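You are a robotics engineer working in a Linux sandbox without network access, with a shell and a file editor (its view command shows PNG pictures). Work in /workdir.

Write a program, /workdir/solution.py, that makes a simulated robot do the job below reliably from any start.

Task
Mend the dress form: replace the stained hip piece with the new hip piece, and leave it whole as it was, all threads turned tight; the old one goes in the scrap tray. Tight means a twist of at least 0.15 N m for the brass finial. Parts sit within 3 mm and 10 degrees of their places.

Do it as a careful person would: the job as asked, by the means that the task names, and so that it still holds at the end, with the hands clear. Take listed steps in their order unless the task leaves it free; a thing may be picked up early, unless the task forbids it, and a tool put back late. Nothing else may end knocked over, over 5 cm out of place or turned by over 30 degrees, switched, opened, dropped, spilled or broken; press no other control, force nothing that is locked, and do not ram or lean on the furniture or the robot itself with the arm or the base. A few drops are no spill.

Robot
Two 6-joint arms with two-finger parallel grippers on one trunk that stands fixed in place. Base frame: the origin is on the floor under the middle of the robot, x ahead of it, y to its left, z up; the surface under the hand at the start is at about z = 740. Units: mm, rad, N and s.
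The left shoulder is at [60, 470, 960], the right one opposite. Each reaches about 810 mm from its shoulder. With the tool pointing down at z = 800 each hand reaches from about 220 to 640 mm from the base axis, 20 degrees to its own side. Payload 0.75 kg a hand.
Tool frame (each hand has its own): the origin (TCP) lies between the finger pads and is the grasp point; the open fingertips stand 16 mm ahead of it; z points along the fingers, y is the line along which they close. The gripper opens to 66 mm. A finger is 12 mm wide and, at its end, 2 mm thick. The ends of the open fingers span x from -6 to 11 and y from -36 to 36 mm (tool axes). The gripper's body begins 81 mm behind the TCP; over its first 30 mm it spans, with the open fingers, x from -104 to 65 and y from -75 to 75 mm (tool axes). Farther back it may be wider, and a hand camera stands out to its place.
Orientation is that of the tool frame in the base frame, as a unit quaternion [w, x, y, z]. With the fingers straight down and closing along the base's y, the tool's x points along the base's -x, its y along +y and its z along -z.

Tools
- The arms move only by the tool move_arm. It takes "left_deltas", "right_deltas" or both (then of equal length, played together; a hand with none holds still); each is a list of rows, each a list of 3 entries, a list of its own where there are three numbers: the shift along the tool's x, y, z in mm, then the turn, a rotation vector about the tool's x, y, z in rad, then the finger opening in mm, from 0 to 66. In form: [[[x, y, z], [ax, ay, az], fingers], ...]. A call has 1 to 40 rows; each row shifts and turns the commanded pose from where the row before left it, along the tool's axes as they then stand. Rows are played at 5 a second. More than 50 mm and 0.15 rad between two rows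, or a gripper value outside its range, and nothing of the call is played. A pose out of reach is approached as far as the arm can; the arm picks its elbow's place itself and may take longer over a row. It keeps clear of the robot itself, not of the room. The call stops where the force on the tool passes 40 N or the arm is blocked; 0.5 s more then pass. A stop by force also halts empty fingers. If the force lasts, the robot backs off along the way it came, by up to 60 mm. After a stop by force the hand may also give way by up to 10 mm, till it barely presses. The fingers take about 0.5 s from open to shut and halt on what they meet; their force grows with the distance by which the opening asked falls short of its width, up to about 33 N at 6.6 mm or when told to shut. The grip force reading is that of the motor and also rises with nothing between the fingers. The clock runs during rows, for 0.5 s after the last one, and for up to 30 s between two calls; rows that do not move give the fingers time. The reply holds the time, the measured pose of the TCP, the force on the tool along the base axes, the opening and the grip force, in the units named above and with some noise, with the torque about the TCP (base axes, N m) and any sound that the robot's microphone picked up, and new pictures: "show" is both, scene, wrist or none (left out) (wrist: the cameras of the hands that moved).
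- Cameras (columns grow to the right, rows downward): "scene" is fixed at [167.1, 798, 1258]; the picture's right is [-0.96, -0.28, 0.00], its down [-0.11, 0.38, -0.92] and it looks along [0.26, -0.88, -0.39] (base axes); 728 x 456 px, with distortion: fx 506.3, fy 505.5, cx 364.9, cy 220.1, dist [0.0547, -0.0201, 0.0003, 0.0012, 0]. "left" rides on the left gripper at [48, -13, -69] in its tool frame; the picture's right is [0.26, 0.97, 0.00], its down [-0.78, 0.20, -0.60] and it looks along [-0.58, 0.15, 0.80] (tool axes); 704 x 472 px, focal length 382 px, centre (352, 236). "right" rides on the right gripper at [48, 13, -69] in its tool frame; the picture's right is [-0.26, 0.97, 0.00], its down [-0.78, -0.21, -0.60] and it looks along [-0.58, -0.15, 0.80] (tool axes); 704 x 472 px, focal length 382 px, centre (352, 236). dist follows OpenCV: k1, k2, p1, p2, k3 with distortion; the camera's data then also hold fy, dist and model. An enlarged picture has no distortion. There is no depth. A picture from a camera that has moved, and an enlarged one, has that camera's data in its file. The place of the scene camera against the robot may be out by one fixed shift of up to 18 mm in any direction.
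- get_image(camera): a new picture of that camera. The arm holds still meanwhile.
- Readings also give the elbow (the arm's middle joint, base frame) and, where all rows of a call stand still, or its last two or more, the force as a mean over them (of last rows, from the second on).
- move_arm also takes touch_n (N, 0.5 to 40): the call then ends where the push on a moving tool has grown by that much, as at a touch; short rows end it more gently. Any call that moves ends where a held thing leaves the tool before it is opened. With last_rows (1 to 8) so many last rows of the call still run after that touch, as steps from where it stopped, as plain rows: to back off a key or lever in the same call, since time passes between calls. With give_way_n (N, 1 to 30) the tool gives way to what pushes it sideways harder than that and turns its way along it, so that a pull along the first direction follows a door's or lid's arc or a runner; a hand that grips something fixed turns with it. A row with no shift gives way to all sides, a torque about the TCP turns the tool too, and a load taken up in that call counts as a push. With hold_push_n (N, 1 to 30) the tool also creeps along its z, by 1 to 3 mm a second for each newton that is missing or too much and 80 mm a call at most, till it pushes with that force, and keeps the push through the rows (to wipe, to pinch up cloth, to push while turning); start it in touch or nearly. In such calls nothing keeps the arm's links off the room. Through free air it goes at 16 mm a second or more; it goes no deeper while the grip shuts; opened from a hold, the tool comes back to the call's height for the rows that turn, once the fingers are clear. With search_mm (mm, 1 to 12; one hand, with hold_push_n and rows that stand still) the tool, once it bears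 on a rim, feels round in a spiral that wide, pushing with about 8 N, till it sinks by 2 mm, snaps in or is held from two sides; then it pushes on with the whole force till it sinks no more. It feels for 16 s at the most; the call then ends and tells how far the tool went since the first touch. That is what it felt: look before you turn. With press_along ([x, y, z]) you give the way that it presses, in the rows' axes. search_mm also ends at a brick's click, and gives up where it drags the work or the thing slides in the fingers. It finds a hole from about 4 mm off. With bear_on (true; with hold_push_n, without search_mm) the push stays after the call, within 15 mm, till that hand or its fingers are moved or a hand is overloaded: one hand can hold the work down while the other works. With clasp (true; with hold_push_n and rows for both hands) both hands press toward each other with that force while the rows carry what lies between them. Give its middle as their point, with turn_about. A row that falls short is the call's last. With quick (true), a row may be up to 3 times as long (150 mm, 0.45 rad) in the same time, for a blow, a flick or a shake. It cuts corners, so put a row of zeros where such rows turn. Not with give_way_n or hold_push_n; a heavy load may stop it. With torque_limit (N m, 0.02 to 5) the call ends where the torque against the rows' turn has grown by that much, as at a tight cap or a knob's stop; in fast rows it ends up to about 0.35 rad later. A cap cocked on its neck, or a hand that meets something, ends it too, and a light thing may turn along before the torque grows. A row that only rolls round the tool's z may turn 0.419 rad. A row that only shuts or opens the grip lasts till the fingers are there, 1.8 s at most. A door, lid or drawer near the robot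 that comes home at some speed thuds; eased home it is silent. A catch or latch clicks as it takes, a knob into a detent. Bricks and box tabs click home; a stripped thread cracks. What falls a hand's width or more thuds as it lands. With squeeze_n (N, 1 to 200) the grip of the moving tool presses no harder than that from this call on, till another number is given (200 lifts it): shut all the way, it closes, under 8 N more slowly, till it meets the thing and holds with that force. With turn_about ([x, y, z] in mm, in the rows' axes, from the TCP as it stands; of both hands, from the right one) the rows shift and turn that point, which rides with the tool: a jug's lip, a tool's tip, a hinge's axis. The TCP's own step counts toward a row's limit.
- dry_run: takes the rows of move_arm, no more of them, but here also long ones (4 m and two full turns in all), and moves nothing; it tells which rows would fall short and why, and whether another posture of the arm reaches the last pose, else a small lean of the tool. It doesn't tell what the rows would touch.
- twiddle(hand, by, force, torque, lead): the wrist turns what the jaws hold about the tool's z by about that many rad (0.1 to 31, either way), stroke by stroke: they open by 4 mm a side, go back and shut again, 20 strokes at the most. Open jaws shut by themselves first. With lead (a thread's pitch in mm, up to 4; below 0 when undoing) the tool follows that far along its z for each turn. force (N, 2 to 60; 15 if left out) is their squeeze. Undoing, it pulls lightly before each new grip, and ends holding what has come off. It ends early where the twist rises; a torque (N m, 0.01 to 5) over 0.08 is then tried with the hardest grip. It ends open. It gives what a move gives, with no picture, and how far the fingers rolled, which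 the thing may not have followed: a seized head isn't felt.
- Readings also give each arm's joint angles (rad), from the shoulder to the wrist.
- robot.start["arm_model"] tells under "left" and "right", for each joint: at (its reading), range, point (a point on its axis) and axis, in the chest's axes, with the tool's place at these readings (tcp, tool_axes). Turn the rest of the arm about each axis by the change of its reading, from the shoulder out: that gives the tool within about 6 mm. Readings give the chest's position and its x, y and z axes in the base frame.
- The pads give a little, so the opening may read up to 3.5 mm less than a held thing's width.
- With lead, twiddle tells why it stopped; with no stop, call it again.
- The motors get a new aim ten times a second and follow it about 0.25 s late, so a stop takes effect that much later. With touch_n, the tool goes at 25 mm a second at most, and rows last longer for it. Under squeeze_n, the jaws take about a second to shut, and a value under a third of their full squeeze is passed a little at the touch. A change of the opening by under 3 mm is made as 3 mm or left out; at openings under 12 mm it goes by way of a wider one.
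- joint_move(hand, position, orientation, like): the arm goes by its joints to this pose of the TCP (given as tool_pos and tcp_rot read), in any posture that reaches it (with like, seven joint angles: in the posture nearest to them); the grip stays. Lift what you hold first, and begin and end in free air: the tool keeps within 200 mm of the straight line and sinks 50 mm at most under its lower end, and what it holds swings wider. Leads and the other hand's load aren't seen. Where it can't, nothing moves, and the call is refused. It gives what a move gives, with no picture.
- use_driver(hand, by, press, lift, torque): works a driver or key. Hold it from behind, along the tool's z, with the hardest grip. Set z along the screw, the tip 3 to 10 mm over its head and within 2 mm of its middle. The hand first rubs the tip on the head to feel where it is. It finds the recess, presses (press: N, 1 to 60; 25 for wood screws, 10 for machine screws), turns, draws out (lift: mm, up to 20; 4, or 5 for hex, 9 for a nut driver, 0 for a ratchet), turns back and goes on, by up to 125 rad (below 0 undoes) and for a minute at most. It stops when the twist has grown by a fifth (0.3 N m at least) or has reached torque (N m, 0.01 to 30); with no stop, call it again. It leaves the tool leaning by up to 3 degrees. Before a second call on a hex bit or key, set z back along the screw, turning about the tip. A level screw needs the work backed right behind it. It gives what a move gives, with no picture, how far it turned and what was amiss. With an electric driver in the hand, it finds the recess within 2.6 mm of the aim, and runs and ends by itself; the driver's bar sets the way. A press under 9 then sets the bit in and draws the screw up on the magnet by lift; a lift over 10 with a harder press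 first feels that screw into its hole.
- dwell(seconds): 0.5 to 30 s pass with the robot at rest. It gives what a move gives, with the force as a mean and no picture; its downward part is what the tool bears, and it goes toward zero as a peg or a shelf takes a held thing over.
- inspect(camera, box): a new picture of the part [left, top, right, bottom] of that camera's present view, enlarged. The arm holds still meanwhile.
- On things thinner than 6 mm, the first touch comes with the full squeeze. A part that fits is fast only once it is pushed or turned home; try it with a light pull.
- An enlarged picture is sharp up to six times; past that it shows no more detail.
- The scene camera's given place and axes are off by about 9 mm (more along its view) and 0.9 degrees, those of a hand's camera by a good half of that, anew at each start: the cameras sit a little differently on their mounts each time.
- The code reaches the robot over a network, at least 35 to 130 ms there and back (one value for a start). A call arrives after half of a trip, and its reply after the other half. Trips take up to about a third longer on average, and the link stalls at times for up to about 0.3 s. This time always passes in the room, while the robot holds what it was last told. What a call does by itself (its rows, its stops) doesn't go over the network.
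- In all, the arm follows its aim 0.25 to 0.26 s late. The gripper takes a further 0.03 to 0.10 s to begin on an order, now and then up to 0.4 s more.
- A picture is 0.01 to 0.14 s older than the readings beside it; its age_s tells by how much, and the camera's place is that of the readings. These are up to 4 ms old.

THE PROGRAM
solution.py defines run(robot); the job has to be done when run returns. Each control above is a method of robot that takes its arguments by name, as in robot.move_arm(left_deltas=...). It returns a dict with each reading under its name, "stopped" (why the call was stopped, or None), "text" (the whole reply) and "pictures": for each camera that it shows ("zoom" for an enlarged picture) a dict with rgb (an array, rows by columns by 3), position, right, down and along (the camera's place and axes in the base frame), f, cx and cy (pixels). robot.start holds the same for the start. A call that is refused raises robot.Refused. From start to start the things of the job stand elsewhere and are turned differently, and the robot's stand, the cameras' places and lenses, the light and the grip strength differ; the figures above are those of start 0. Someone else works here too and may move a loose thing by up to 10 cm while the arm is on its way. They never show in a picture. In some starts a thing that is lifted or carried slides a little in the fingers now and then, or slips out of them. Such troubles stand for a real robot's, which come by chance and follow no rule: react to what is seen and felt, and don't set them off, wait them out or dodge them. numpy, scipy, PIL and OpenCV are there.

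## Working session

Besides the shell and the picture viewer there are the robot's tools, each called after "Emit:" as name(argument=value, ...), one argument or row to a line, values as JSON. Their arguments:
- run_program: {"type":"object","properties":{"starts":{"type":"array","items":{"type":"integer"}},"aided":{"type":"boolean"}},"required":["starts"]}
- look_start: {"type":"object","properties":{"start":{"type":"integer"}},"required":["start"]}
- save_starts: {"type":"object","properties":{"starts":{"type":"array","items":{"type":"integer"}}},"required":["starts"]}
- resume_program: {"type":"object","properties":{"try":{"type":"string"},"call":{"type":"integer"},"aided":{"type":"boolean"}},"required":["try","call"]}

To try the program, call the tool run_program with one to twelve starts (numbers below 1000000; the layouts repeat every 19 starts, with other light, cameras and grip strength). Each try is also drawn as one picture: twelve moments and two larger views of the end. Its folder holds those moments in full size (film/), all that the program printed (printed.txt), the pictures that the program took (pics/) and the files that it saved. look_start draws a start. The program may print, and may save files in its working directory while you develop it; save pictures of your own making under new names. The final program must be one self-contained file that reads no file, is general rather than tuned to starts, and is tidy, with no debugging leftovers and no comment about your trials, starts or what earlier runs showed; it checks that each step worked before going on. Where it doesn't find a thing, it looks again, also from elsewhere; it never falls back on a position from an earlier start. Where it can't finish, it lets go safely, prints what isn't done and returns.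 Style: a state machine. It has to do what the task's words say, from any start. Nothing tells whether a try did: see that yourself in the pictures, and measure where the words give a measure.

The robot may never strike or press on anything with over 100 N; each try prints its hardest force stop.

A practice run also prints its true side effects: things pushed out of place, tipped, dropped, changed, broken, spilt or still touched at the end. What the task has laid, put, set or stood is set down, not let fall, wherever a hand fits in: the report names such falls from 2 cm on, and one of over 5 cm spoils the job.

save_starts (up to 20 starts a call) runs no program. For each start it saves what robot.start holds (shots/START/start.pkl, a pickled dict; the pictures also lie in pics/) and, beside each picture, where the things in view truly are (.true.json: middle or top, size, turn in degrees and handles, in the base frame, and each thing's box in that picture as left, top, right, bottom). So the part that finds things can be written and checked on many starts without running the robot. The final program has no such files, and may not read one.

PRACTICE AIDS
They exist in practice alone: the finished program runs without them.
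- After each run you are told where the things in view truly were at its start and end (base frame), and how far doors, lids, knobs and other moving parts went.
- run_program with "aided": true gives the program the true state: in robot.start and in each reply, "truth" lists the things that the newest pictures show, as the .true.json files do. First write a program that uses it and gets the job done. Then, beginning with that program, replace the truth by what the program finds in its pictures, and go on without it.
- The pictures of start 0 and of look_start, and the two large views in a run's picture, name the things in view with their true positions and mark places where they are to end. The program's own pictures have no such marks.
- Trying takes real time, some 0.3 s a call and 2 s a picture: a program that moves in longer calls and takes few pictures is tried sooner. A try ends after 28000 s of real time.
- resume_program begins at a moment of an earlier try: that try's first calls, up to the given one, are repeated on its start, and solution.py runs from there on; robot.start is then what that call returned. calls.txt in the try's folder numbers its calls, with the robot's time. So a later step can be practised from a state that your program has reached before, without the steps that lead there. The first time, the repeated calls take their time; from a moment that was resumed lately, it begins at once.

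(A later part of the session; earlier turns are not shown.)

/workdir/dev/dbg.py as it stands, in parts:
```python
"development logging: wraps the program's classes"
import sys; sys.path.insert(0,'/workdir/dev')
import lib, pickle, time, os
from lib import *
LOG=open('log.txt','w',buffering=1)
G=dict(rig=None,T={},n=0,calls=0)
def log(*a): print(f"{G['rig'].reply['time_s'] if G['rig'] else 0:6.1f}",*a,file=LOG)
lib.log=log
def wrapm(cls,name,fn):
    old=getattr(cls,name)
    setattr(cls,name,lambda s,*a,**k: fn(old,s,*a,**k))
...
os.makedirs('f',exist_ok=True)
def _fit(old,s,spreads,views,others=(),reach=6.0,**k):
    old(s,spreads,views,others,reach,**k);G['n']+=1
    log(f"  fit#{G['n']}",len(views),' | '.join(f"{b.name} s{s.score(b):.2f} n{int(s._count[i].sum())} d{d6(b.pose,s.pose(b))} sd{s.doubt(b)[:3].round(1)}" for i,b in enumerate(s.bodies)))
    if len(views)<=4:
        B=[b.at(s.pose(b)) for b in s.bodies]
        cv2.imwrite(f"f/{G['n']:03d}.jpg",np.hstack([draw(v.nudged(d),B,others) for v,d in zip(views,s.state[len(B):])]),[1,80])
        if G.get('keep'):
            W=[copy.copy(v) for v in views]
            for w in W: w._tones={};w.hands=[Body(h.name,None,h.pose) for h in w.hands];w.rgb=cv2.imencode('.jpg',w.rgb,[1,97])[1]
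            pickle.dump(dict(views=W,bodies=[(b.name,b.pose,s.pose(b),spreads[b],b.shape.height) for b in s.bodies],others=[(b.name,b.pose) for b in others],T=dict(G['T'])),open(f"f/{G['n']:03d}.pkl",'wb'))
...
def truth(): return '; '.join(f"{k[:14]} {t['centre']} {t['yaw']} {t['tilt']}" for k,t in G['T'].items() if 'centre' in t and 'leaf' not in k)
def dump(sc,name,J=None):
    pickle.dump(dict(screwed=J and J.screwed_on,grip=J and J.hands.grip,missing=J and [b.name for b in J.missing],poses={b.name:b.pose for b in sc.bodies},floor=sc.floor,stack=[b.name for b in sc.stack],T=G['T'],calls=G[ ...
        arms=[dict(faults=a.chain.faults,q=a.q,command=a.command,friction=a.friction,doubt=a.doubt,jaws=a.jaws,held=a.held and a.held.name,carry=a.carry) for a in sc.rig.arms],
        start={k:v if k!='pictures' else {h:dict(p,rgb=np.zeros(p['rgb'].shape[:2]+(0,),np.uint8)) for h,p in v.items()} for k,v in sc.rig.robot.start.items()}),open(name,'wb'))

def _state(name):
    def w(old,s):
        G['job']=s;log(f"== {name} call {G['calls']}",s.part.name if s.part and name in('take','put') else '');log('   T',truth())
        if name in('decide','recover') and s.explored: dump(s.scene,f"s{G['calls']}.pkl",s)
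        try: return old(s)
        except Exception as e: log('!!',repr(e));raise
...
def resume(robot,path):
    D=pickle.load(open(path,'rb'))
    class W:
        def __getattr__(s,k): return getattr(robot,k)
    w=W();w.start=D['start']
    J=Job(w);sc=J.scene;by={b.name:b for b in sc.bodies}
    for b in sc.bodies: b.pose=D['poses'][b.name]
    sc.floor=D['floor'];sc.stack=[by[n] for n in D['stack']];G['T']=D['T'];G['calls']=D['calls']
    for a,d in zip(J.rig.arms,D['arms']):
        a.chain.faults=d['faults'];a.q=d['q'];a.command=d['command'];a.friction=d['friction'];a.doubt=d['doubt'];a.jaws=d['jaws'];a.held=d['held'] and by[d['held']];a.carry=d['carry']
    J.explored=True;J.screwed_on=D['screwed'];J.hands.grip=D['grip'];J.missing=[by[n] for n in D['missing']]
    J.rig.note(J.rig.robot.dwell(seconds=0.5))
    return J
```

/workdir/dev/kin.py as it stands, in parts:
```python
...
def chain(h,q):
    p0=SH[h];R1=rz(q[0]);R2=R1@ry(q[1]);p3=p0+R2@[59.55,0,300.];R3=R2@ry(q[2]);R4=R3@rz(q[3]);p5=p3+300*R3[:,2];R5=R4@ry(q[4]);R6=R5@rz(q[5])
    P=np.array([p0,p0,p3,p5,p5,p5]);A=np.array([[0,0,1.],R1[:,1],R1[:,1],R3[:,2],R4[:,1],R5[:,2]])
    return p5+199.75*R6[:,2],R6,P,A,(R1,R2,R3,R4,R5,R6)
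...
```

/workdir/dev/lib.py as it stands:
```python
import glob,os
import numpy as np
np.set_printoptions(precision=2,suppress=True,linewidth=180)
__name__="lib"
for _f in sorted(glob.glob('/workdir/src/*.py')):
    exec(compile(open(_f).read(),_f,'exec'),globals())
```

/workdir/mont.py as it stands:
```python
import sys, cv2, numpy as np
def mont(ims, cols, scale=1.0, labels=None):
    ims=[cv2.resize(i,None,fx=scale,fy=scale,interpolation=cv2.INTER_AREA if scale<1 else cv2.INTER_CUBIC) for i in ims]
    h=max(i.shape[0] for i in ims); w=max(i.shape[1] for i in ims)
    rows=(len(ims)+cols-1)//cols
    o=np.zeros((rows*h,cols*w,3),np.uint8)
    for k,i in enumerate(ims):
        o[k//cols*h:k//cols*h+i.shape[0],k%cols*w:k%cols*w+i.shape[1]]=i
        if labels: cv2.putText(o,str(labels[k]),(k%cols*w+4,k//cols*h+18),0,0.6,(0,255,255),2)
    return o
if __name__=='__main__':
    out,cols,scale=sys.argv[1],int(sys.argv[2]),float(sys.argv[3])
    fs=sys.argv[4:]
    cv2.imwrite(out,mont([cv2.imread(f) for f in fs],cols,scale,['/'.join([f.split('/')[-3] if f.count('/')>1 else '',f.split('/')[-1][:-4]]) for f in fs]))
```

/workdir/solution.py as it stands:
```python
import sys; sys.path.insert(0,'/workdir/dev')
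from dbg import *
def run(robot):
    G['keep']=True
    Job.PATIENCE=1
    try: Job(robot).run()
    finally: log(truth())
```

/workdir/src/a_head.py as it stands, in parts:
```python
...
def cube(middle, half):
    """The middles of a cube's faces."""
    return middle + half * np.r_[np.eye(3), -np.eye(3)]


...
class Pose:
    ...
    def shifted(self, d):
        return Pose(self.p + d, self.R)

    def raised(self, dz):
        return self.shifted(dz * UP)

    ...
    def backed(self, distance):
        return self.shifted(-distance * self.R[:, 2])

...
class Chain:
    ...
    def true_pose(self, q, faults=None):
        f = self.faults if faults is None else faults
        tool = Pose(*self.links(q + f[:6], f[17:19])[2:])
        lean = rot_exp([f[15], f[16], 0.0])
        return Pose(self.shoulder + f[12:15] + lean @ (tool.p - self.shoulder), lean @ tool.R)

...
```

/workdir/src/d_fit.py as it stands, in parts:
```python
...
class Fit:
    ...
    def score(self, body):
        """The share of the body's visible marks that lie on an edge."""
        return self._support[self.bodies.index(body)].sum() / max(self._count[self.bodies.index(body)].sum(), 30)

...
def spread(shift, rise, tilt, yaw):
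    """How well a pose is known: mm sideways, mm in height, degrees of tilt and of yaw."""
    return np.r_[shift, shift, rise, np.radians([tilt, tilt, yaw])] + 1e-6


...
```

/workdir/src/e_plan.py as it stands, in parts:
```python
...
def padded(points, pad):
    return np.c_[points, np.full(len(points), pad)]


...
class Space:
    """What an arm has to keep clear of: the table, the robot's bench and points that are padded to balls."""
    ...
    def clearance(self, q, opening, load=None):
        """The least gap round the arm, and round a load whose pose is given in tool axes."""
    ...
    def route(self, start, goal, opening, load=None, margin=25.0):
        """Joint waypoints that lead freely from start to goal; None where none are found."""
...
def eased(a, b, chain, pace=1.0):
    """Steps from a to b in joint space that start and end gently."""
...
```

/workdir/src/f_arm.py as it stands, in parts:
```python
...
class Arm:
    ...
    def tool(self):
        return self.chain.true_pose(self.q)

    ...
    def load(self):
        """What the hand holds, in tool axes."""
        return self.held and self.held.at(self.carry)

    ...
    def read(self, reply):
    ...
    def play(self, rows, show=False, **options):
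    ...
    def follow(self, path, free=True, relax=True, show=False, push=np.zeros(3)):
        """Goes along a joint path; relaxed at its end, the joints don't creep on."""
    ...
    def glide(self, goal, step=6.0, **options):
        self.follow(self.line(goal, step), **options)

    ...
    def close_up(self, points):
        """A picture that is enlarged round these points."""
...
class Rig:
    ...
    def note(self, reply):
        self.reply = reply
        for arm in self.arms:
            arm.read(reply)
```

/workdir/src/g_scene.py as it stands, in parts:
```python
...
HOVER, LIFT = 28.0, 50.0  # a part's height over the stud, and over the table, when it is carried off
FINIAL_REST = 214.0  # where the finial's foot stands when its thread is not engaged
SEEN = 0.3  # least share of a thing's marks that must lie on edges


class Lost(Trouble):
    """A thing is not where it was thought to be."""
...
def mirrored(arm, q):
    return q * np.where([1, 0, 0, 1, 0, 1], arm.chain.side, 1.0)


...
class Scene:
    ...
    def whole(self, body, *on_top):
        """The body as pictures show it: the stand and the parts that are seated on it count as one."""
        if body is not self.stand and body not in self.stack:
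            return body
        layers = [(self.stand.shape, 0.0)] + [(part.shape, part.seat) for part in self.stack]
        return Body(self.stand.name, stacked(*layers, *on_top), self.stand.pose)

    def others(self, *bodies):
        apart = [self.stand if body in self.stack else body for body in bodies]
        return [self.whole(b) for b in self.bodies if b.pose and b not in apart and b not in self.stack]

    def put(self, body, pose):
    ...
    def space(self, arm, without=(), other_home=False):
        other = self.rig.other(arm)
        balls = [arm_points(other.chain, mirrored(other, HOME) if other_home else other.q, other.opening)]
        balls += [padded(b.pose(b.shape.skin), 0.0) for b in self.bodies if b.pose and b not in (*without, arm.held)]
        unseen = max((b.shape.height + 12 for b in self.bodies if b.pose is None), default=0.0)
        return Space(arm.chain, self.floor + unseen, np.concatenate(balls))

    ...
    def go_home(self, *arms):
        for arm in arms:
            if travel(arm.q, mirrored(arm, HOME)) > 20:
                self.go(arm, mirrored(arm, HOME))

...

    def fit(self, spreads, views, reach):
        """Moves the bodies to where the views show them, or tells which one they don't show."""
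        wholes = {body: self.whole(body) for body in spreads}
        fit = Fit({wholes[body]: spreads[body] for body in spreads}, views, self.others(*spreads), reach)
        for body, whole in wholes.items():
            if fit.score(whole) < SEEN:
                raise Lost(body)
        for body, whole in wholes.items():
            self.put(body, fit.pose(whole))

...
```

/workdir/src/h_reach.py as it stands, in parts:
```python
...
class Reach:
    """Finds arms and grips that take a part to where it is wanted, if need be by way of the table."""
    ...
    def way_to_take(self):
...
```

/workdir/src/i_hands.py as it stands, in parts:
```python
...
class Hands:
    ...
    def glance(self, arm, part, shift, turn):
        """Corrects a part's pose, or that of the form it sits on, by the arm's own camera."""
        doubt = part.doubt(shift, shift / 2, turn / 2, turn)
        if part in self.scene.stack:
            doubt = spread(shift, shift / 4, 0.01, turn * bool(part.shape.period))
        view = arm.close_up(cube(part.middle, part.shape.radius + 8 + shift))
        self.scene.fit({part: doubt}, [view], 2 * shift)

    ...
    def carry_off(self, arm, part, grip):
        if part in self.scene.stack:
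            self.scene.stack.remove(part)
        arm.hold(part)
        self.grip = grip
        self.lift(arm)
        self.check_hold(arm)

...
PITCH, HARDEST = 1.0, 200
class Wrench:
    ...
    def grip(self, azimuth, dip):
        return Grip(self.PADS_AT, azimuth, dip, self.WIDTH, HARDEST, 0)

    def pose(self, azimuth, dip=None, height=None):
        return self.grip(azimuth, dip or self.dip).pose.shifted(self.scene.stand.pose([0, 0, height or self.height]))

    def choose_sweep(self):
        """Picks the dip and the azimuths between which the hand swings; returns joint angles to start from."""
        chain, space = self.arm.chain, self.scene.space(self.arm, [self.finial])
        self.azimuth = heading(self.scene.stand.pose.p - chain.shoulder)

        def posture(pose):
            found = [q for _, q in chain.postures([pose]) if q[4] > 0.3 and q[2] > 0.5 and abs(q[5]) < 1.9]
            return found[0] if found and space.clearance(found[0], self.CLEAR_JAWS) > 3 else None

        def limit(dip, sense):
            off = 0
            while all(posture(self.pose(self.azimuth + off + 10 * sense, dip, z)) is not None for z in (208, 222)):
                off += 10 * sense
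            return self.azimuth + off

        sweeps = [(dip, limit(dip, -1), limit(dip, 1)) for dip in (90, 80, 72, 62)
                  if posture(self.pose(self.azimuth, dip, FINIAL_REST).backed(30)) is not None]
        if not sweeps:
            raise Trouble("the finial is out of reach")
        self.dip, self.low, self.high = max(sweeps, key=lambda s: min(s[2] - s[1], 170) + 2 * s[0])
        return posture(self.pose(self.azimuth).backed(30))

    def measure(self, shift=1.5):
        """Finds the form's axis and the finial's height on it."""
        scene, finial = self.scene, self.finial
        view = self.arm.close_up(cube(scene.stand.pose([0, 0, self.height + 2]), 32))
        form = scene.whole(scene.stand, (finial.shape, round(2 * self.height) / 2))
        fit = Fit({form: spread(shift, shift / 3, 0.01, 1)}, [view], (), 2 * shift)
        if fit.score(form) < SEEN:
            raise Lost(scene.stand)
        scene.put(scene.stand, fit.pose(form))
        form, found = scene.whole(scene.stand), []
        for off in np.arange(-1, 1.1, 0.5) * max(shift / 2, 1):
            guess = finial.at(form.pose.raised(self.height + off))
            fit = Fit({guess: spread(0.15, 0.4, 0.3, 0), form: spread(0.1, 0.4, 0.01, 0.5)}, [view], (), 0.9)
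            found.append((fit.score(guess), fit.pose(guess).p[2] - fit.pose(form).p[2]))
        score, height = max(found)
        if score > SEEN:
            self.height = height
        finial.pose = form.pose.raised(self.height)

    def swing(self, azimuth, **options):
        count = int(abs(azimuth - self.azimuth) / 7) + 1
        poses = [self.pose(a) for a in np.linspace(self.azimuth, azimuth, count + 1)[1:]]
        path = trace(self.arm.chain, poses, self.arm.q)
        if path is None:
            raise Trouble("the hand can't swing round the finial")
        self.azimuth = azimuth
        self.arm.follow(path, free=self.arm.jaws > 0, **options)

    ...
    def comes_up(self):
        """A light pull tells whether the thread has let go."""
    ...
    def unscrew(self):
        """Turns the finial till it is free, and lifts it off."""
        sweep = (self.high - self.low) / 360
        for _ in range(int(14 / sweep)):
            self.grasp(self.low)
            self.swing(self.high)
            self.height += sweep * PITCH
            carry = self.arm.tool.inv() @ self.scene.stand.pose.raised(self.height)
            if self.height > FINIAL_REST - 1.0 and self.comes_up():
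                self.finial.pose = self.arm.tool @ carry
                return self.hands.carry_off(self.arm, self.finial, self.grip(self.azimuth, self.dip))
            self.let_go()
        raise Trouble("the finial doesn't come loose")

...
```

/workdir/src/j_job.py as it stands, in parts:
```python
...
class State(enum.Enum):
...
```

View /workdir/v/a.jpg

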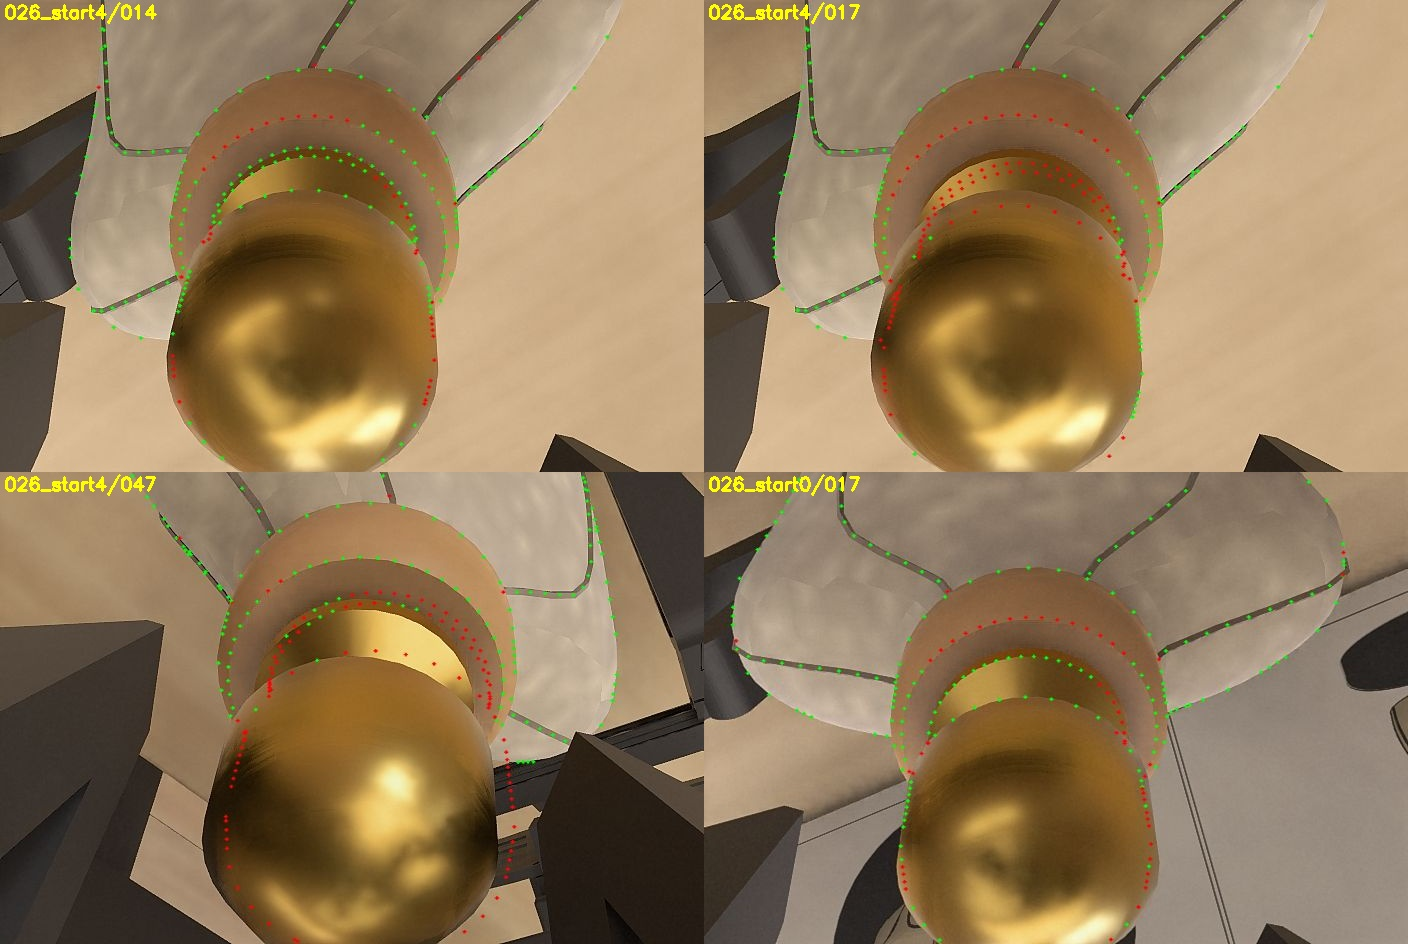

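```bash
cd /workdir && python3 - <<'EOF'
p='src/i_hands.py';s=open(p).read()
old=s[s.index("    def measure(self, shift=1.5):"):s.index("    def swing(self, azimuth")]
new='''    def measure(self, shift=1.5):
        """Finds the form, and then its axis by the finial alone, for the ring and the bust have play."""
        scene, finial = self.scene, self.finial
        view = self.arm.close_up(cube(scene.stand.pose([0, 0, self.height + 2]), 32))
        form = scene.whole(scene.stand, (finial.shape, round(2 * self.height) / 2))
        fit = Fit({form: spread(shift, 0.3, 0.01, 1)}, [view], (), 2 * shift, OWN_EYE)
        if fit.score(form) < SEEN:
            raise Lost(scene.stand)
        finial.pose = guess = fit.pose(form).raised(self.height)
        alone = Fit({finial: spread(1, 0.3, 0.5, 0)}, [view], (), 2.0, OWN_EYE)
        shift = (alone.pose(finial).p - guess.p) * [1, 1, 0] * (alone.score(finial) > SEEN)
        scene.put(scene.stand, fit.pose(form).shifted(shift))

'''
s=s.replace(old,new)
s=s.replace('''            self.height += sweep * PITCH
            carry = self.arm.tool.inv() @ self.scene.stand.pose.raised(self.height)
            if self.height > FINIAL_REST - 1.0 and self.comes_up():
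                self.finial.pose = self.arm.tool @ carry
                return self.hands.carry_off(self.arm, self.finial, self.grip(self.azimuth, self.dip))
''','''            self.height = min(self.height + sweep * PITCH, FINIAL_REST)
            carry = self.arm.tool.inv() @ self.scene.stand.pose.raised(self.height)
            if self.height > FINIAL_REST - 0.7 and self.comes_up():
                self.height = STUD_TOP + 7
                self.arm.glide(self.pose(self.azimuth), step=3, free=False)
                self.swing((self.low + self.high) / 2)
                self.finial.pose = self.arm.tool @ carry
                return self.hands.carry_off(self.arm, self.finial, self.grip(self.azimuth, self.dip))
''')
s=s.replace("for z in (208, 222)):","for z in (208, 228)):")
s=s.replace('''        sweeps = [(dip, limit(dip, -1), limit(dip, 1)) for dip in (90, 80, 72, 62)
                  if posture(self.pose(self.azimuth, dip, FINIAL_REST).backed(30)) is not None]''','''        sweeps = [(dip, limit(dip, -1), limit(dip, 1)) for dip in (90, 80, 72, 62)
                  if posture(self.pose(self.azimuth, dip, STUD_TOP + HOVER)) is not None]''')
s=s.replace("self.scene.fit({part: doubt}, [view], 2 * shift)","self.scene.fit({part: doubt}, [view], 2 * shift, OWN_EYE)")
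open(p,'w').write(s)
p='src/g_scene.py';s=open(p).read()
s=s.replace("def fit(self, spreads, views, reach):","def fit(self, spreads, views, reach, view_spread=1.0):")
s=s.replace("views, self.others(*spreads), reach)","views, self.others(*spreads), reach, view_spread)")
s=s.replace("SEEN = 0.3  # least share of a thing's marks that must lie on edges\n","SEEN = 0.3  # least share of a thing's marks that must lie on edges\nOWN_EYE = 0.25  # a hand is that much surer of its own camera's place than of the other's\n")
open(p,'w').write(s)
p='dev/dbg.py';s=open(p).read()
s=s.replace("def dump(sc,name,J=None):\n    pickle.dump(dict(","def dump(sc,name,J=None,state='decide'):\n    pickle.dump(dict(state=state,time=sc.rig.reply['time_s'],pos=[sc.rig.reply[h+'_tool_pos'] for h in HANDS],")
s=s.replace("if name in('decide','recover') and s.explored: dump(s.scene,f\"s{G['calls']}.pkl\",s)","if name in('decide','recover','put') and s.explored: dump(s.scene,f\"s{G['calls']}.pkl\",s,name)")
s=s.replace("    J.rig.note(J.rig.robot.dwell(seconds=0.5))\n    return J","    J.rig.note(J.rig.robot.dwell(seconds=0.5))\n    J.state=State[D.get('state','decide').upper()]\n    return J")
s+='''
SERVO=open('servo.pkl','wb')
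def _play(old,s,rows,*a,**k):
    q0=s.q
    old(s,rows,*a,**k);r=s.rig.reply
    pickle.dump(dict(hand=s.hand,t=r['time_s'],q0=q0,q=s.q,command=s.command,F=r[s.hand+'_force'],M=r[s.hand+'_wrist_torque'],held=bool(s.held),jaws=s.jaws,n=len(rows),tag=G.get('tag'),friction=s.friction),SERVO);SERVO.flush();G['tag']=None
wrapm(Arm,'play',_play)
def _follow(old,s,path,free=True,relax=True,**k):
    G['tag']=('follow',np.array([s.q,*path])[-5:],free,relax);return old(s,path,free,relax,**k)
wrapm(Arm,'follow',_follow)
def _nudge(old,s,q,*a,**k):
    G['tag']=('nudge',np.array([s.q,q]),True,True);return old(s,q,*a,**k)
wrapm(Arm,'nudge',_nudge)
def main(robot,path=None):
    try:
        if robot.start['time_s']>0:
            if path is None:
                for f in sorted(glob.glob('/workdir/runs/*/s[0-9]*.pkl'),reverse=True):
                    D=pickle.load(open(f,'rb'))
                    if abs(D.get('time',-9)-robot.start['time_s'])<1.0 and np.abs(np.array(D['pos'])-[robot.start[h+'_tool_pos'] for h in HANDS]).max()<1.5: path=f;break
            log('resume',path);J=resume(robot,path);J.run(J.state)
        else: Job(robot).run()
    finally: log('END',truth())
'''
open(p,'w').write(s)
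open('solution.py','w').write('''import sys; sys.path.insert(0,'/workdir/dev')
from dbg import *
def run(robot):
    Job.PATIENCE=3
    main(robot,'/workdir/runs/026_start7/s340.pkl')
''')
EOF
```

```text
(no output)
```

Emit:
resume_program(
  try="026_start7",
  call=340,
  aided=true,
)

```text
start 7: the program crashed; ended at 845 s after 4 calls; force stops 0; side effects: none; picture: runs/027_start7/film.png
truly, at the start (base frame, mm): dress form stand middle [406.0, -79.0, 851.0], turned -112.0 degrees; new hip piece middle [370.0, 302.0, 776.0], turned 155.0 degrees; bust piece middle [404.0, -79.0, 894.0], turned -112.0 degrees; oak neck ring middle [406.0, -79.0, 943.0], turned -112.0 degrees; brass finial middle [406.0, -79.0, 964.0], turned -112.0 degrees; stained hip piece middle [406.0, -79.0, 819.0], turned -112.0 degrees; form scrap top [372.0, -385.0, 744.0], turned -70.0 degrees; spare part board middle [333.0, 205.0, 746.0], turned -107.0 degrees; scrap tray middle [372.0, -385.0, 757.0], turned -70.0 degrees
truly, at the end (base frame, mm): dress form stand middle [406.0, -80.0, 851.0], turned -111.0 degrees; new hip piece middle [406.0, -81.0, 819.0], turned 67.0 degrees; bust piece middle [630.0, 395.0, 784.0], turned -54.0 degrees; oak neck ring middle [248.0, -150.0, 745.0], turned -94.0 degrees; brass finial middle [250.0, -2.0, 756.0], turned -92.0 degrees; stained hip piece middle [390.0, -365.0, 775.0], turned 125.0 degrees; spare part board middle [333.0, 205.0, 746.0], turned -107.0 degrees; scrap tray middle [372.0, -385.0, 757.0], turned -70.0 degrees
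Traceback (most recent call last):
  File "solution.py", line 5, in run
    main(robot,'/workdir/runs/026_start7/s340.pkl')
    ~~~~^^^^^^^^^^^^^^^^^^^^^^^^^^^^^^^^^^^^^^^^^^^
  File "/workdir/dev/dbg.py", line 120, in main
    log('resume',path);J=resume(robot,path);J.run(J.state)
                                            ~~~~~^^^^^^^^^
  File "/workdir/src/j_job.py", line 33, in run
    state = getattr(self, state.name.lower())()
  File "/workdir/dev/dbg.py", line 11, in <lambda>
    setattr(cls,name,lambda s,*a,**k: fn(old,s,*a,**k))
                                      ~~^^^^^^^^^^^^^^
  File "/workdir/dev/dbg.py", line 72, in w
    try: return old(s)
                ~~~^^^
  File "/workdir/src/j_job.py", line 75, in take
    self.hands.take(self.part, Reach(self.scene, self.part).way_to_take())
    ~~~~~~~~~~~~~~~^^^^^^^^^^^^^^^^^^^^^^^^^^^^^^^^^^^^^^^^^^^^^^^^^^^^^^^
  File "/workdir/src/i_hands.py", line 25, in take
    self.glance(arm, part, 4.0, 4.0)
    ~~~~~~~~~~~^^^^^^^^^^^^^^^^^^^^^
  File "/workdir/src/i_hands.py", line 18, in glance
    self.scene.fit({part: doubt}, [view], 2 * shift, OWN_EYE)
    ~~~~~~~~~~~~~~^^^^^^^^^^^^^^^^^^^^^^^^^^^^^^^^^^^^^^^^^^^
  File "/workdir/src/g_scene.py", line 218, in fit
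    fit = Fit({wholes[body]: spreads[body] for body in spreads}, views, self.others(*spreads), reach, view_spread)
  File "/workdir/dev/dbg.py", line 11, in <lambda>
    setattr(cls,name,lambda s,*a,**k: fn(old,s,*a,**k))
                                      ~~^^^^^^^^^^^^^^
TypeError: _fit() takes from 4 to 6 positional arguments but 7 were given
```

```bash
cd /workdir && sed -i 's/def _fit(old,s,spreads,views,others=(),reach=6.0,\*\*k):/def _fit(old,s,spreads,views,others=(),reach=6.0,*a,**k):/; s/    old(s,spreads,views,others,reach,\*\*k);G/    old(s,spreads,views,others,reach,*a,**k);G/' dev/dbg.py && ls runs/027_start7/film runs/027_start7/pics && cat > /tmp/t.py <<'EOF'
import sys; sys.path.insert(0,'/workdir/dev')
from dv import *
D=pickle.load(open('/workdir/runs/026_start7/s340.pkl','rb'))
class R: start=D['start'];Refused=ValueError
J=Job(R);sc=J.scene;by={b.name:b for b in sc.bodies}
for b in sc.bodies: b.pose=D['poses'][b.name]
sc.floor=D['floor'];sc.stack=[by[n] for n in D['stack']]
for a,d in zip(J.rig.arms,D['arms']): a.chain.faults=d['faults'];a.q=d['q']
L,Rr=J.rig.arms;Rr.q=mirrored(Rr,HOME)
a=Reach(sc,sc.bust).way_to_take()
sp=sc.space(L);way=sp.route(L.q,a.backed,63)
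only=Space(L.chain,0,padded(sc.bust.pose(sc.bust.shape.skin),0))
for p,q in zip([L.q,*way],way):
    for s in eased(p,q,L.chain): print(L.chain.true_pose(s).p.round(0),round(sp.clearance(s,63)),round(only.clearance(s,63)))
EOF
python3 /tmp/t.py
```

```text
runs/027_start7/film:
00_0s.png
01_27s.png
02_64s.png
03_124s.png
04_157s.png
05_196s.png
06_265s.png
07_343s.png
08_433s.png
09_538s.png
10_705s.png
11_845s.png

runs/027_start7/pics:
387_zoom.json
387_zoom.png
391_zoom.json
391_zoom.png
[447.  -1. 869.] 46 60
[470.  30. 875.] 60 60
[490.  62. 881.] 60 60
[508.  95. 887.] 60 60
[523. 129. 893.] 60 60
[535. 163. 899.] 60 60
[545. 197. 904.] 60 60
[552. 231. 910.] 60 60
[556. 265. 915.] 56 56
[557. 299. 919.] 53 53
[556. 332. 924.] 60 60
[553. 364. 929.] 60 60
[547. 395. 933.] 60 60
[540. 425. 937.] 60 60
[536. 438. 938.] 60 60
[534. 442. 939.] 60 60
[536. 442. 924.] 60 60
[539. 442. 892.] 55 55
[539. 442. 861.] 36 36
[537. 442. 828.] 20 20
[535. 442. 814.] 18 18
[534. 442. 809.] 19 19
```

```bash
cd /workdir && cat > solution.py <<'EOF'
import sys; sys.path.insert(0,'/workdir/dev')
from dbg import *
def run(robot):
    J=resume(robot,'/workdir/runs/026_start7/s340.pkl');sc=J.scene
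    L,R=J.rig.arms
    a=Reach(sc,sc.bust).way_to_take();sc.go_home(R);L.jaws=63
    way=sc.space(L).route(L.q,a.backed,63)
    P=[s for p,q in zip([L.q,*way],way) for s in eased(p,q,L.chain)]
    for k in range(0,len(P),4):
        L.follow(P[k:k+4],relax=False)
        r=robot.get_image(camera='scene')
        log(L.tool.p.round(0),J.rig.reply['left_force'],[(t['centre'],t['yaw']) for t in r['truth'] if 'bust' in t['name']])
EOF
```

```text
(no output)
```

Emit:
resume_program(
  try="026_start7",
  call=340,
  aided=true,
)

```text
start 7: the program ran to its end; ended at 848 s after 14 calls; force stops 0; side effects: none; picture: runs/028_start7/film.png
truly, at the start (base frame, mm): dress form stand middle [406.0, -79.0, 851.0], turned -112.0 degrees; new hip piece middle [370.0, 302.0, 776.0], turned 155.0 degrees; bust piece middle [404.0, -79.0, 894.0], turned -112.0 degrees; oak neck ring middle [406.0, -79.0, 943.0], turned -112.0 degrees; brass finial middle [406.0, -79.0, 964.0], turned -112.0 degrees; stained hip piece middle [406.0, -79.0, 819.0], turned -112.0 degrees; form scrap top [372.0, -385.0, 744.0], turned -70.0 degrees; spare part board middle [333.0, 205.0, 746.0], turned -107.0 degrees; scrap tray middle [372.0, -385.0, 757.0], turned -70.0 degrees
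truly, at the end (base frame, mm): dress form stand middle [406.0, -80.0, 851.0], turned -111.0 degrees; new hip piece middle [406.0, -81.0, 819.0], turned 67.0 degrees; bust piece middle [630.0, 395.0, 784.0], turned -53.0 degrees; oak neck ring middle [248.0, -150.0, 745.0], turned -94.0 degrees; brass finial middle [250.0, -2.0, 756.0], turned -92.0 degrees; stained hip piece middle [390.0, -365.0, 775.0], turned 125.0 degrees; spare part board middle [333.0, 205.0, 746.0], turned -107.0 degrees; scrap tray middle [372.0, -385.0, 757.0], turned -70.0 degrees
```

```bash
cd /workdir && cat runs/028_start7/log.txt | cut -c1-160; ls runs/028_start7/pics/*.png; python3 mont.py v/a.jpg 3 0.7 runs/028_start7/pics/*scene.png
```

```text
 833.6   way left dip38 az-73 cost13 [554.5 378.9 742.9] yaw-72 tilt0.5 0s
 839.5   go right [-0.   -0.51  1.87 -0.    1.5  -0.3 ] err [-3.  7. -0.  5. -5. -3.] 4s
 840.9 [511. 100. 887.] [4.4, -1.1, -1.2] [([549.0, 382.0, 784.0], -72.0)]
 842.4 [551. 233. 909.] [3.2, -0.6, -1.3] [([549.0, 382.0, 784.0], -72.0)]
 843.9 [552. 363. 928.] [3.5, 0.0, -0.7] [([549.0, 382.0, 784.0], -72.0)]
 845.3 [533. 439. 938.] [2.9, 1.5, -0.2] [([549.0, 382.0, 784.0], -72.0)]
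 846.8 [535. 440. 828.] [0.6, -0.2, 0.4] [([629.0, 395.0, 784.0], -53.0)]
 847.8 [534. 440. 809.] [1.0, 0.4, 1.5] [([630.0, 395.0, 784.0], -53.0)]
runs/028_start7/pics/388_zoom.png
runs/028_start7/pics/392_scene.png
runs/028_start7/pics/394_scene.png
runs/028_start7/pics/396_scene.png
runs/028_start7/pics/398_scene.png
runs/028_start7/pics/400_scene.png
runs/028_start7/pics/402_scene.png
```

View /workdir/v/a.jpg

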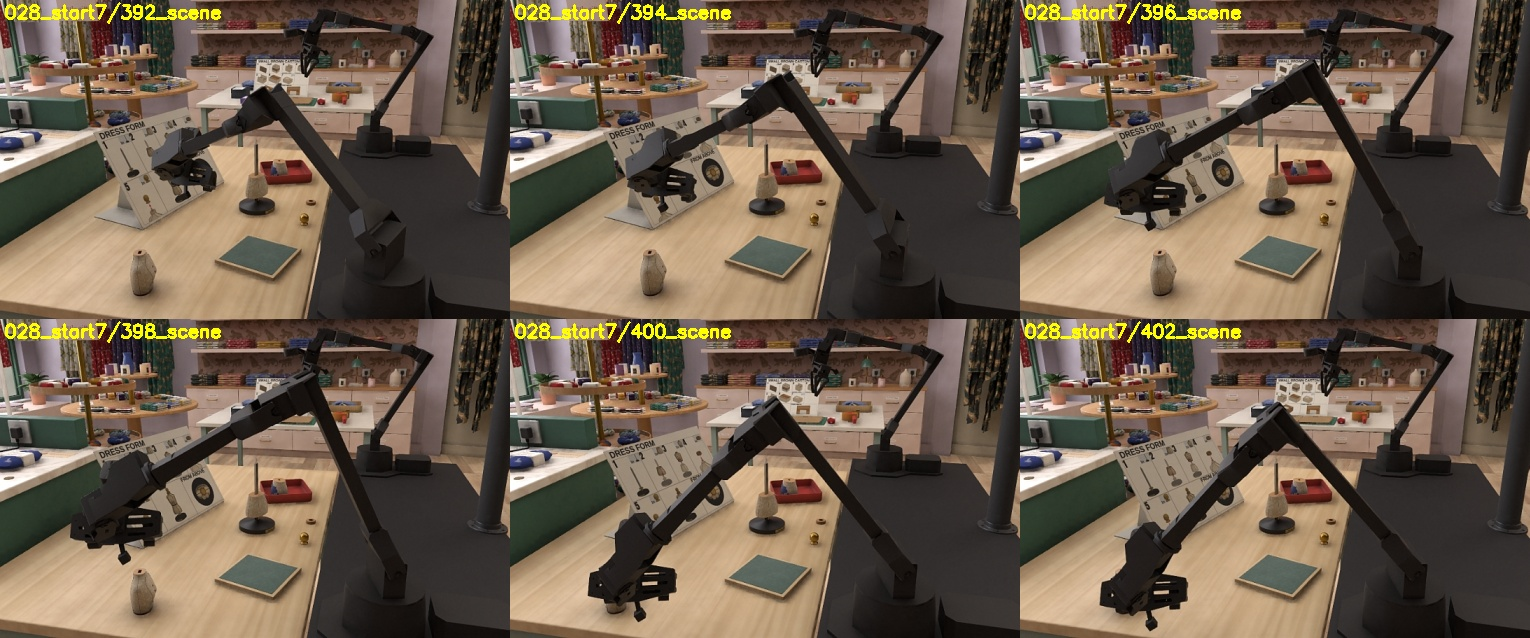

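```bash
cd /workdir && cat > solution.py <<'EOF'
import sys; sys.path.insert(0,'/workdir/dev')
from dbg import *
def run(robot):
    Job.PATIENCE=3
    main(robot,'/workdir/runs/026_start7/s340.pkl')
EOF
cat > dev/lg.sh <<'EOF'
#!/bin/bash
# lg.sh RUN_START [from-time [to-time]] : compact log
awk -v a=${2:-0} -v b=${3:-99999} '$1>=a && $1<=b' /workdir/runs/$1*/log.txt | grep -v '   T' | sed -E 's/ sd\[[^]]*\]//g; s/ +/ /g; s/\[ /[/g; s/ \]/]/g; s/-0\. /0 /g; s/([0-9])\.([] ])/\1\2/g' | cut -c1-${W:-150}
EOF
chmod +x dev/lg.sh
```

```text
(no output)
```

Emit:
resume_program(
  try="026_start7",
  call=340,
  aided=true,
)

```text
start 7: the program ran to its end; ended at 1330 s after 276 calls; force stops 0; side effects: form stand is still touched; picture: runs/029_start7/film.png
truly, at the start (base frame, mm): dress form stand middle [406.0, -79.0, 851.0], turned -112.0 degrees; new hip piece middle [370.0, 302.0, 776.0], turned 155.0 degrees; bust piece middle [404.0, -79.0, 894.0], turned -112.0 degrees; oak neck ring middle [406.0, -79.0, 943.0], turned -112.0 degrees; brass finial middle [406.0, -79.0, 964.0], turned -112.0 degrees; stained hip piece middle [406.0, -79.0, 819.0], turned -112.0 degrees; form scrap top [372.0, -385.0, 744.0], turned -70.0 degrees; spare part board middle [333.0, 205.0, 746.0], turned -107.0 degrees; scrap tray middle [372.0, -385.0, 757.0], turned -70.0 degrees
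truly, at the end (base frame, mm): dress form stand middle [409.0, -88.0, 851.0], turned -120.0 degrees; new hip piece middle [410.0, -88.0, 819.0], turned 58.0 degrees; bust piece middle [408.0, -87.0, 894.0], turned -121.0 degrees; oak neck ring middle [410.0, -88.0, 943.0], turned -119.0 degrees; brass finial middle [409.0, -88.0, 965.0], turned -103.0 degrees; stained hip piece middle [390.0, -365.0, 775.0], turned 125.0 degrees; spare part board middle [333.0, 205.0, 746.0], turned -107.0 degrees; scrap tray middle [372.0, -385.0, 757.0], turned -70.0 degrees; dress form leaflet middle [720.0, -98.0, 873.0], turned -105.0 degrees
TAKE: the bust piece is not where it was
TAKE: the left arm finds no free way
TIGHTEN: the stand is not where it was
Not done.
```

```bash
cd /workdir; dev/lg.sh 029 | head -120
```

```text
 0.0 resume /workdir/runs/026_start7/s340.pkl
 833.6 == decide call 341 
 833.6 == take call 341 bust piece
 833.6 way left dip38 az-73 cost13 [554.5 378.9 742.9] yaw-72 tilt0.5 0s
 839.5 go right [0 -0.51 1.87 0 1.5 -0.3] err [-5 7 -1 6 -7 -7] 4s
 845.0 go left [0.27 0.7 1.7 -1.06 1.09 2.24] err [2 2 5 1 3 5] 3s
 845.0 fit#1 1 bust piece s0.05 n246 d[1 4.5 2.1 -0.1 0.3 0.5]
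 845.0 !! Lost('the bust piece is not where it was')
 845.0 == recover call 344 
 850.2 go left [0 -0.51 1.87 0 1.5 0.3] err [-7 0 -2 5 0 -11] 3s
 852.8 go left [-0.13 -0.01 1.96 -0.02 1.04 0.33] err [1 5 -1 0 2 -1] 2s
 856.6 go left [0.15 0.25 1.63 -0.15 1.1 2.12] err [1 1 -3 0 -1 -6] 3s
 862.0 go left [-0.52 0.26 1.6 0.21 1.22 -1.18] err [-2 0 3 1 -6 5] 4s
 866.5 go left [-0.57 0.84 0.68 0.48 1.62 -2.85] err [0 -5 14 -2 -5 1] 3s
 866.5 fit#2 4 bust piece s0.46 n1096 d[1.4 1.9 1.6 -0.2 -0.4 5]
 873.4 go left [-0.45 0.91 0.81 0.48 1.46 -1.68] err [2 -1 10 -1 -5 -2] 4s
 879.4 go left [0.25 0.93 0.92 -0.68 1.61 0.66] err [2 -9 14 4 -11 1] 4s
 879.4 fit#3 2 bust piece s0.66 n583 d[-0.8 0 0.7 0.1 0.1 -0.1]
 879.4 == decide call 353 
 879.4 == take call 353 bust piece
 879.4 way left dip38 az-54 cost10 [634.9 393 743.3] yaw-54 tilt0.3 0s
 883.9 go left [0.22 0.73 1.64 -1.23 0.87 2.09] err [2 -3 -1 -1 3 -1] 2s
 883.9 fit#4 1 bust piece s0.70 n246 d[0.3 -0.1 0.5 0.1 -0.1 -0.1]
 885.2 settle left [-0.3 -1.1 -1.7 0.2 0 -0.1] -> [1.8 0.2 0.6 0.6 0.8 -0.4] miss 1.9 n1
 888.1 glide left [631 399 764] left [1.5 0.5 0.3 0 -0.2 -0] F [-1.5, 0.7, 0.0]
 888.1 fit#5 1 bust piece s0.66 n156 d[-0.1 0.2 -0.1 0.1 0.3 0.7]
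 889.4 settle left [1.5 0.7 0.2 0 0.1 0.7] -> [0.2 -0.3 0.5 0 -0.1 0] miss 0.6 n1
 890.8 jaws left 0 {'squeeze_n': 20} 43.6
 894.0 glide left [632 399 814] left [0.7 -0.1 2.9 0 -0.3 0.2] F [0.9, -0.3, -2.3]
 894.0 fit#6 1 bust piece s0.64 n143 d[2.9 0.8 1.4 0.2 -0.8 0]
 894.0 == put call 362 bust piece
 894.0 way left dip38 az-111 cost85 [408.4 -81.9 851.8] yaw-112 tilt0.3 0s
 901.5 go left [-0.78 0.92 0.53 -0.79 1.36 1.18] err [2 7 2 5 -5 -0] 7s
 901.5 fit#7 1 bust piece s0.59 n143 d[0 0.1 0 0.1 0.1 0.2]
 906.2 go right [0.4 -0.02 2 1.12 0.92 -1.66] err [1 -1 -1 -8 1 9] 4s
 914.8 go right [1.36 0.07 2.26 -1.96 0.99 -2.59] err [-2 0 1 3 1 3] 7s
 914.8 fit#8 2 bust piece s0.68 n395 d[0.6 0.2 -0.3 -0.2 0 -0.8] | stand s0.65 n181 d[-0.7 -0.5 0.2 0 0 -0.8]
 916.8 glide left [408 -75 991] left [-0.8 -0.7 -0.9 0 0.1 -0] F [0.3, -0.9, -2.1]
 922.7 settle left [-0.8 -0.7 -4.9 0 0.1 -0] -> [-0.3 0.5 0.3 0.4 -0.1 0.4] miss 0.7 n5
 922.7 fit#9 1 bust piece s0.75 n187 d[-0.1 -0.2 -0.1 -0.2 0.1 0.1] | stand s0.69 n63 d[0 0.1 0.1 0 0 -0]
 928.9 settle left [-0.2 0.8 0.5 0.6 -0.3 0.4] -> [0.2 -0.2 -2.6 0.7 0.2 0.5] miss 0.9 n5
 928.9 fit#10 1 bust piece s0.75 n181 d[0.3 -0.1 0.3 -0.1 -0.2 0] | stand s0.63 n75 d[0 0 0.1 0 0 -0]
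 931.4 glide left [408 -74 977] left [-1 -0.9 -0.2 -0.1 0.1 -0.1] F [1.2, -0.5, -0.3]
 934.0 glide left [408 -74 961] left [-0.2 0.1 3.6 -0.1 -0.2 -0] F [0.0, 0.6, -1.0]
 936.2 glide left [408 -74 937] left [0.3 -0.1 0.6 0 0.1 -0.1] F [-2.3, 2.2, -1.8]
 938.5 glide left [408 -74 912] left [0 -0.2 0.9 -0.1 0 -0.1] F [-1.5, -0.1, -1.8]
 941.1 glide left [408 -74 882] left [-0.2 0 1.5 -0.1 0.1 -0.1] F [-0.4, 0.2, -1.3]
 942.5 glide left [408 -74 875] left [-0.1 0.4 0.6 0.1 0.1 0] F [-0.7, 0.2, -0.9]
 944.1 glide left [408 -74 869] left [-0.8 0.4 -2 0.4 0.1 -0.1] F [0.9, -0.6, -0.8]
 945.9 jaws left 63.0 {} 62.5
 948.9 glide left [431 -21 919] left [0.3 -0.5 1.2 0.1 -0.1 0.2] F [-0.5, 1.4, -0.4]
 951.0 go right [1.34 0.31 2.3 -2.08 0.97 -2.31] err [2 1 1 -2 -1 1] 2s
 951.0 fit#11 1 bust piece s0.70 n246 d[-0.5 0.2 -0.9 0.1 0.2 -0] | stand s0.77 n147 d[0.4 -0.3 -0.4 0 0 -0.8]
 951.0 == decide call 393 
 951.0 == take call 393 neck ring
 951.0 way right dip90 az174 cost29 [249.3 -151.3 740.6] yaw-96 tilt1.2 0s
 956.2 go left [0 -0.51 1.87 0 1.5 0.3] err [9 -3 3 -7 -1 3] 3s
 962.4 go right [1.07 0.37 2.01 -0.05 0.76 -1.95] err [5 -1 -4 -4 3 7] 3s
 962.4 fit#12 1 neck ring s0.67 n129 d[0.1 -0.1 -0.2 -0.3 0 -0]
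 962.4 settle right [0.6 -1.3 -1.3 -0.3 0.2 -0.1] -> [0.6 -1.3 -1.3 -0.3 0.2 -0.1] miss 2.0 n0
 964.7 glide right [247 -151 758] left [1.1 -1 -0.1 -0.3 0.1 0.1] F [-0.3, 0.8, 0.9]
 964.7 fit#13 1 neck ring s0.69 n128 d[-0.2 -0.1 0.2 0.2 0.2 0]
 966.0 settle right [1 -1.2 0 -0.1 0.3 0.1] -> [0.7 0.1 0.1 0.3 0.5 -0.1] miss 0.7 n1
 968.0 jaws right 0 {'squeeze_n': 12} 30.4
 971.2 glide right [247 -151 808] left [0.4 -0.1 1.2 0.1 0 -0.1] F [0.1, 0.4, -0.5]
 971.2 fit#14 1 neck ring s0.71 n119 d[0.5 0.5 0 -0.1 0.3 -0]
 971.2 == put call 402 neck ring
 971.2 way right dip90 az157 cost14 [408 -82.5 939.8] yaw-113 tilt0.3 0s
 976.8 go right [0.86 0.62 0.83 -0.04 1.69 -1.88] err [1 -8 12 1 -4 3] 4s
 976.8 fit#15 1 neck ring s0.66 n118 d[0 0.1 -0.1 0.1 -0.2 -0]
 982.0 go left [-0.77 0.27 1.76 -1.15 0.59 1.51] err [-1 2 -4 5 2 -4] 5s
 989.4 go left [-1.45 0.57 1.6 -1.33 -1 -0.36] err [1 1 5 7 1 -9] 7s
 989.4 fit#16 2 neck ring s0.77 n253 d[-0.4 -0.4 -0.2 0.5 0.9 0] | stand s0.50 n346 d[0.1 -0.2 -0.4 0 0 0.3]
 991.6 glide right [406 -82 989] left [-1.2 0 0.6 -0.1 0.1 0.2] F [1.2, -0.7, -0.1]
 996.3 settle right [-1.2 0 -17.9 -0.1 0.1 0.2] -> [-0.4 0.4 0 0 -0.3 -0.1] miss 0.5 n4
 996.3 fit#17 1 neck ring s0.77 n117 d[-0.6 0 0.2 0 -0.4 0] | stand s0.40 n114 d[-0.2 0.1 0 0 0 -0.2]
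 998.7 glide right [407 -81 960] left [0.8 0.2 0.7 0.2 -0.2 0.1] F [-1.0, -0.6, -0.8]
 999.8 glide right [407 -81 959] left [0.8 0.3 1.2 0.2 -0.2 0.1] F [1.1, 1.4, 0.8]
1001.0 glide right [407 -81 960] left [0.7 0.3 0.4 0.2 -0.2 0.1] F [0.1, 0.4, 1.5]
1002.6 glide right [407 -81 954] left [0.6 0.3 -2.8 -0.1 0.1 0.1] F [-1.9, -1.8, 1.2]
1004.4 jaws right 50.5 {} 50.4
1006.6 glide right [405 -81 1002] left [0.7 0 -1.8 -0.1 -0.1 -0] F [-3.3, -3.0, -1.0]
1009.5 go left [-1.48 0.8 1.14 -1.71 -1.2 -0.04] err [-4 4 -9 -3 -4 5] 2s
1009.5 fit#18 1 neck ring s0.72 n133 d[-0.4 -0.1 0.4 -0.2 0 -0] | stand s0.69 n146 d[0.2 0.3 -0.2 0 0 0.3]
1009.5 == decide call 423 
1009.5 == take call 423 finial
1009.5 way right dip90 az168 cost9 [251.3 -3.2 740.6] yaw-72 tilt1.0 0s
1009.5 !! Trouble('the left arm finds no free way')
1009.5 == recover call 423 
1015.3 go right [0 -0.51 1.87 0 1.5 -0.3] err [3 4 -1 -2 3 5] 3s
1022.4 go left [0 -0.51 1.87 0 1.5 0.3] err [2 -7 -1 3 5 4] 4s
1022.4 == decide call 425 
1022.4 == take call 425 finial
1022.4 way right dip90 az153 cost25 [251.3 -3.2 740.6] yaw-72 tilt1.0 0s
1029.3 go right [1.19 0.72 1.33 0 1.1 -1.5] err [-3 -3 6 -4 0 3] 4s
1029.3 fit#19 1 finial s0.68 n94 d[0.1 0 0 1.1 -0.3 -0]
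1029.3 settle right [-1.7 0.9 0.1 1.3 -0.2 0.3] -> [-1.7 0.9 0.1 1.3 -0.2 0.3] miss 2.0 n0
1031.6 glide right [250 -3 767] left [-1.2 -0.9 0.5 0 0.3 -0.2] F [-0.7, -0.7, 0.5]
1031.6 fit#20 1 finial s0.62 n105 d[0.2 0 0.2 -0.5 0 0]
1032.9 settle right [-1 -0.7 0.8 -0.5 0.3 -0.2] -> [0.1 0 1 -0.3 0 -0] miss 1.0 n1
1034.5 jaws right 0 {'squeeze_n': 15} 24.2
1037.8 glide right [251 -2 817] left [0.4 -0.4 3.9 0.1 -0.1 0.2] F [1.0, 0.9, -1.5]
1037.8 fit#21 1 finial s0.68 n86 d[1.1 0.3 1.7 0 -0.1 -0]
1037.8 == put call 433 finial
1037.8 way right dip90 az142 cost11 [408.2 -82.4 949.2] yaw-83 tilt0.3 0s
1043.0 go right [0.86 0.63 0.8 -0.02 1.71 -1.63] err [0 1 7 -1 -7 -1] 5s
1043.0 fit#22 1 finial s0.66 n85 d[0 0 0.1 -0.1 0 -0]
1048.0 go left [-0.65 0.42 1.49 -1.05 0.96 1.55] err [2 7 -12 0 8 -2] 6s
1059.8 go left [-1.34 0.38 1.89 2.21 0.77 2.51] err [3 6 -8 -6 -1 1] 12s
1059.8 fit#23 2 finial s0.55 n306 d[-0.5 0.1 -1.4 -1.4 -0.9 0] | stand s0.50 n491 d[0.3 -0.3 0.4 0 0 -0]
1061.9 glide right [408 -82 996] left [1.4 0.5 0.8 0.1 -0.3 0.1] F [-1.7, -1.8, -2.2]
1065.4 settle right [1.4 0.5 -3.2 0.1 -0.3 0.1] -> [-0.3 -0.1 -0.6 0.3 0 -0] miss 0.4 n3
1065.4 fit#24 1 finial s0.55 n164 d[0.4 -0.2 -0.3 0 -0.3 -0] | stand s0.50 n226 d[-0.3 0.1 0.1 0 0 -0]
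1071.5 settle right [-0.8 0.2 -0.2 0.2 0.3 -0] -> [0.2 -0.9 -0.4 0.1 -0.2 -0] miss 0.9 n5
1071.5 fit#25 1 finial s0.54 n164 d[0.3 0 0.1 0 -0.2 -0] | stand s0.51 n225 d[-0.2 0 0 0 0 -0]
1077.5 settle right [-0.2 -0.9 -0.5 0.1 0 -0] -> [0.2 -0.5 -0.4 0.1 -0.1 0] miss 0.6 n5
1077.5 fit#26 1 finial s0.53 n164 d[-0.1 0 0 0 -0.1 -0] | stand s0.53 n225 d[-0.1 0 0.1 0 0 -0]
1079.9 glide right [407 -82 983] left [1 0.5 1.1 0.2 -0.2 0.1] F [-2.4, -3.0, -6.9]
1081.1 glide right [407 -82 985] left [0.6 0.1 0.2 0.1 -0.1 0.1] F [-1.9, -1.0, -2.4]
1082.7 glide right [407 -82 979] left [1.1 0.5 -2.9 -0.1 0.1 0.1] F [-2.0, -3.0, -1.0]
```

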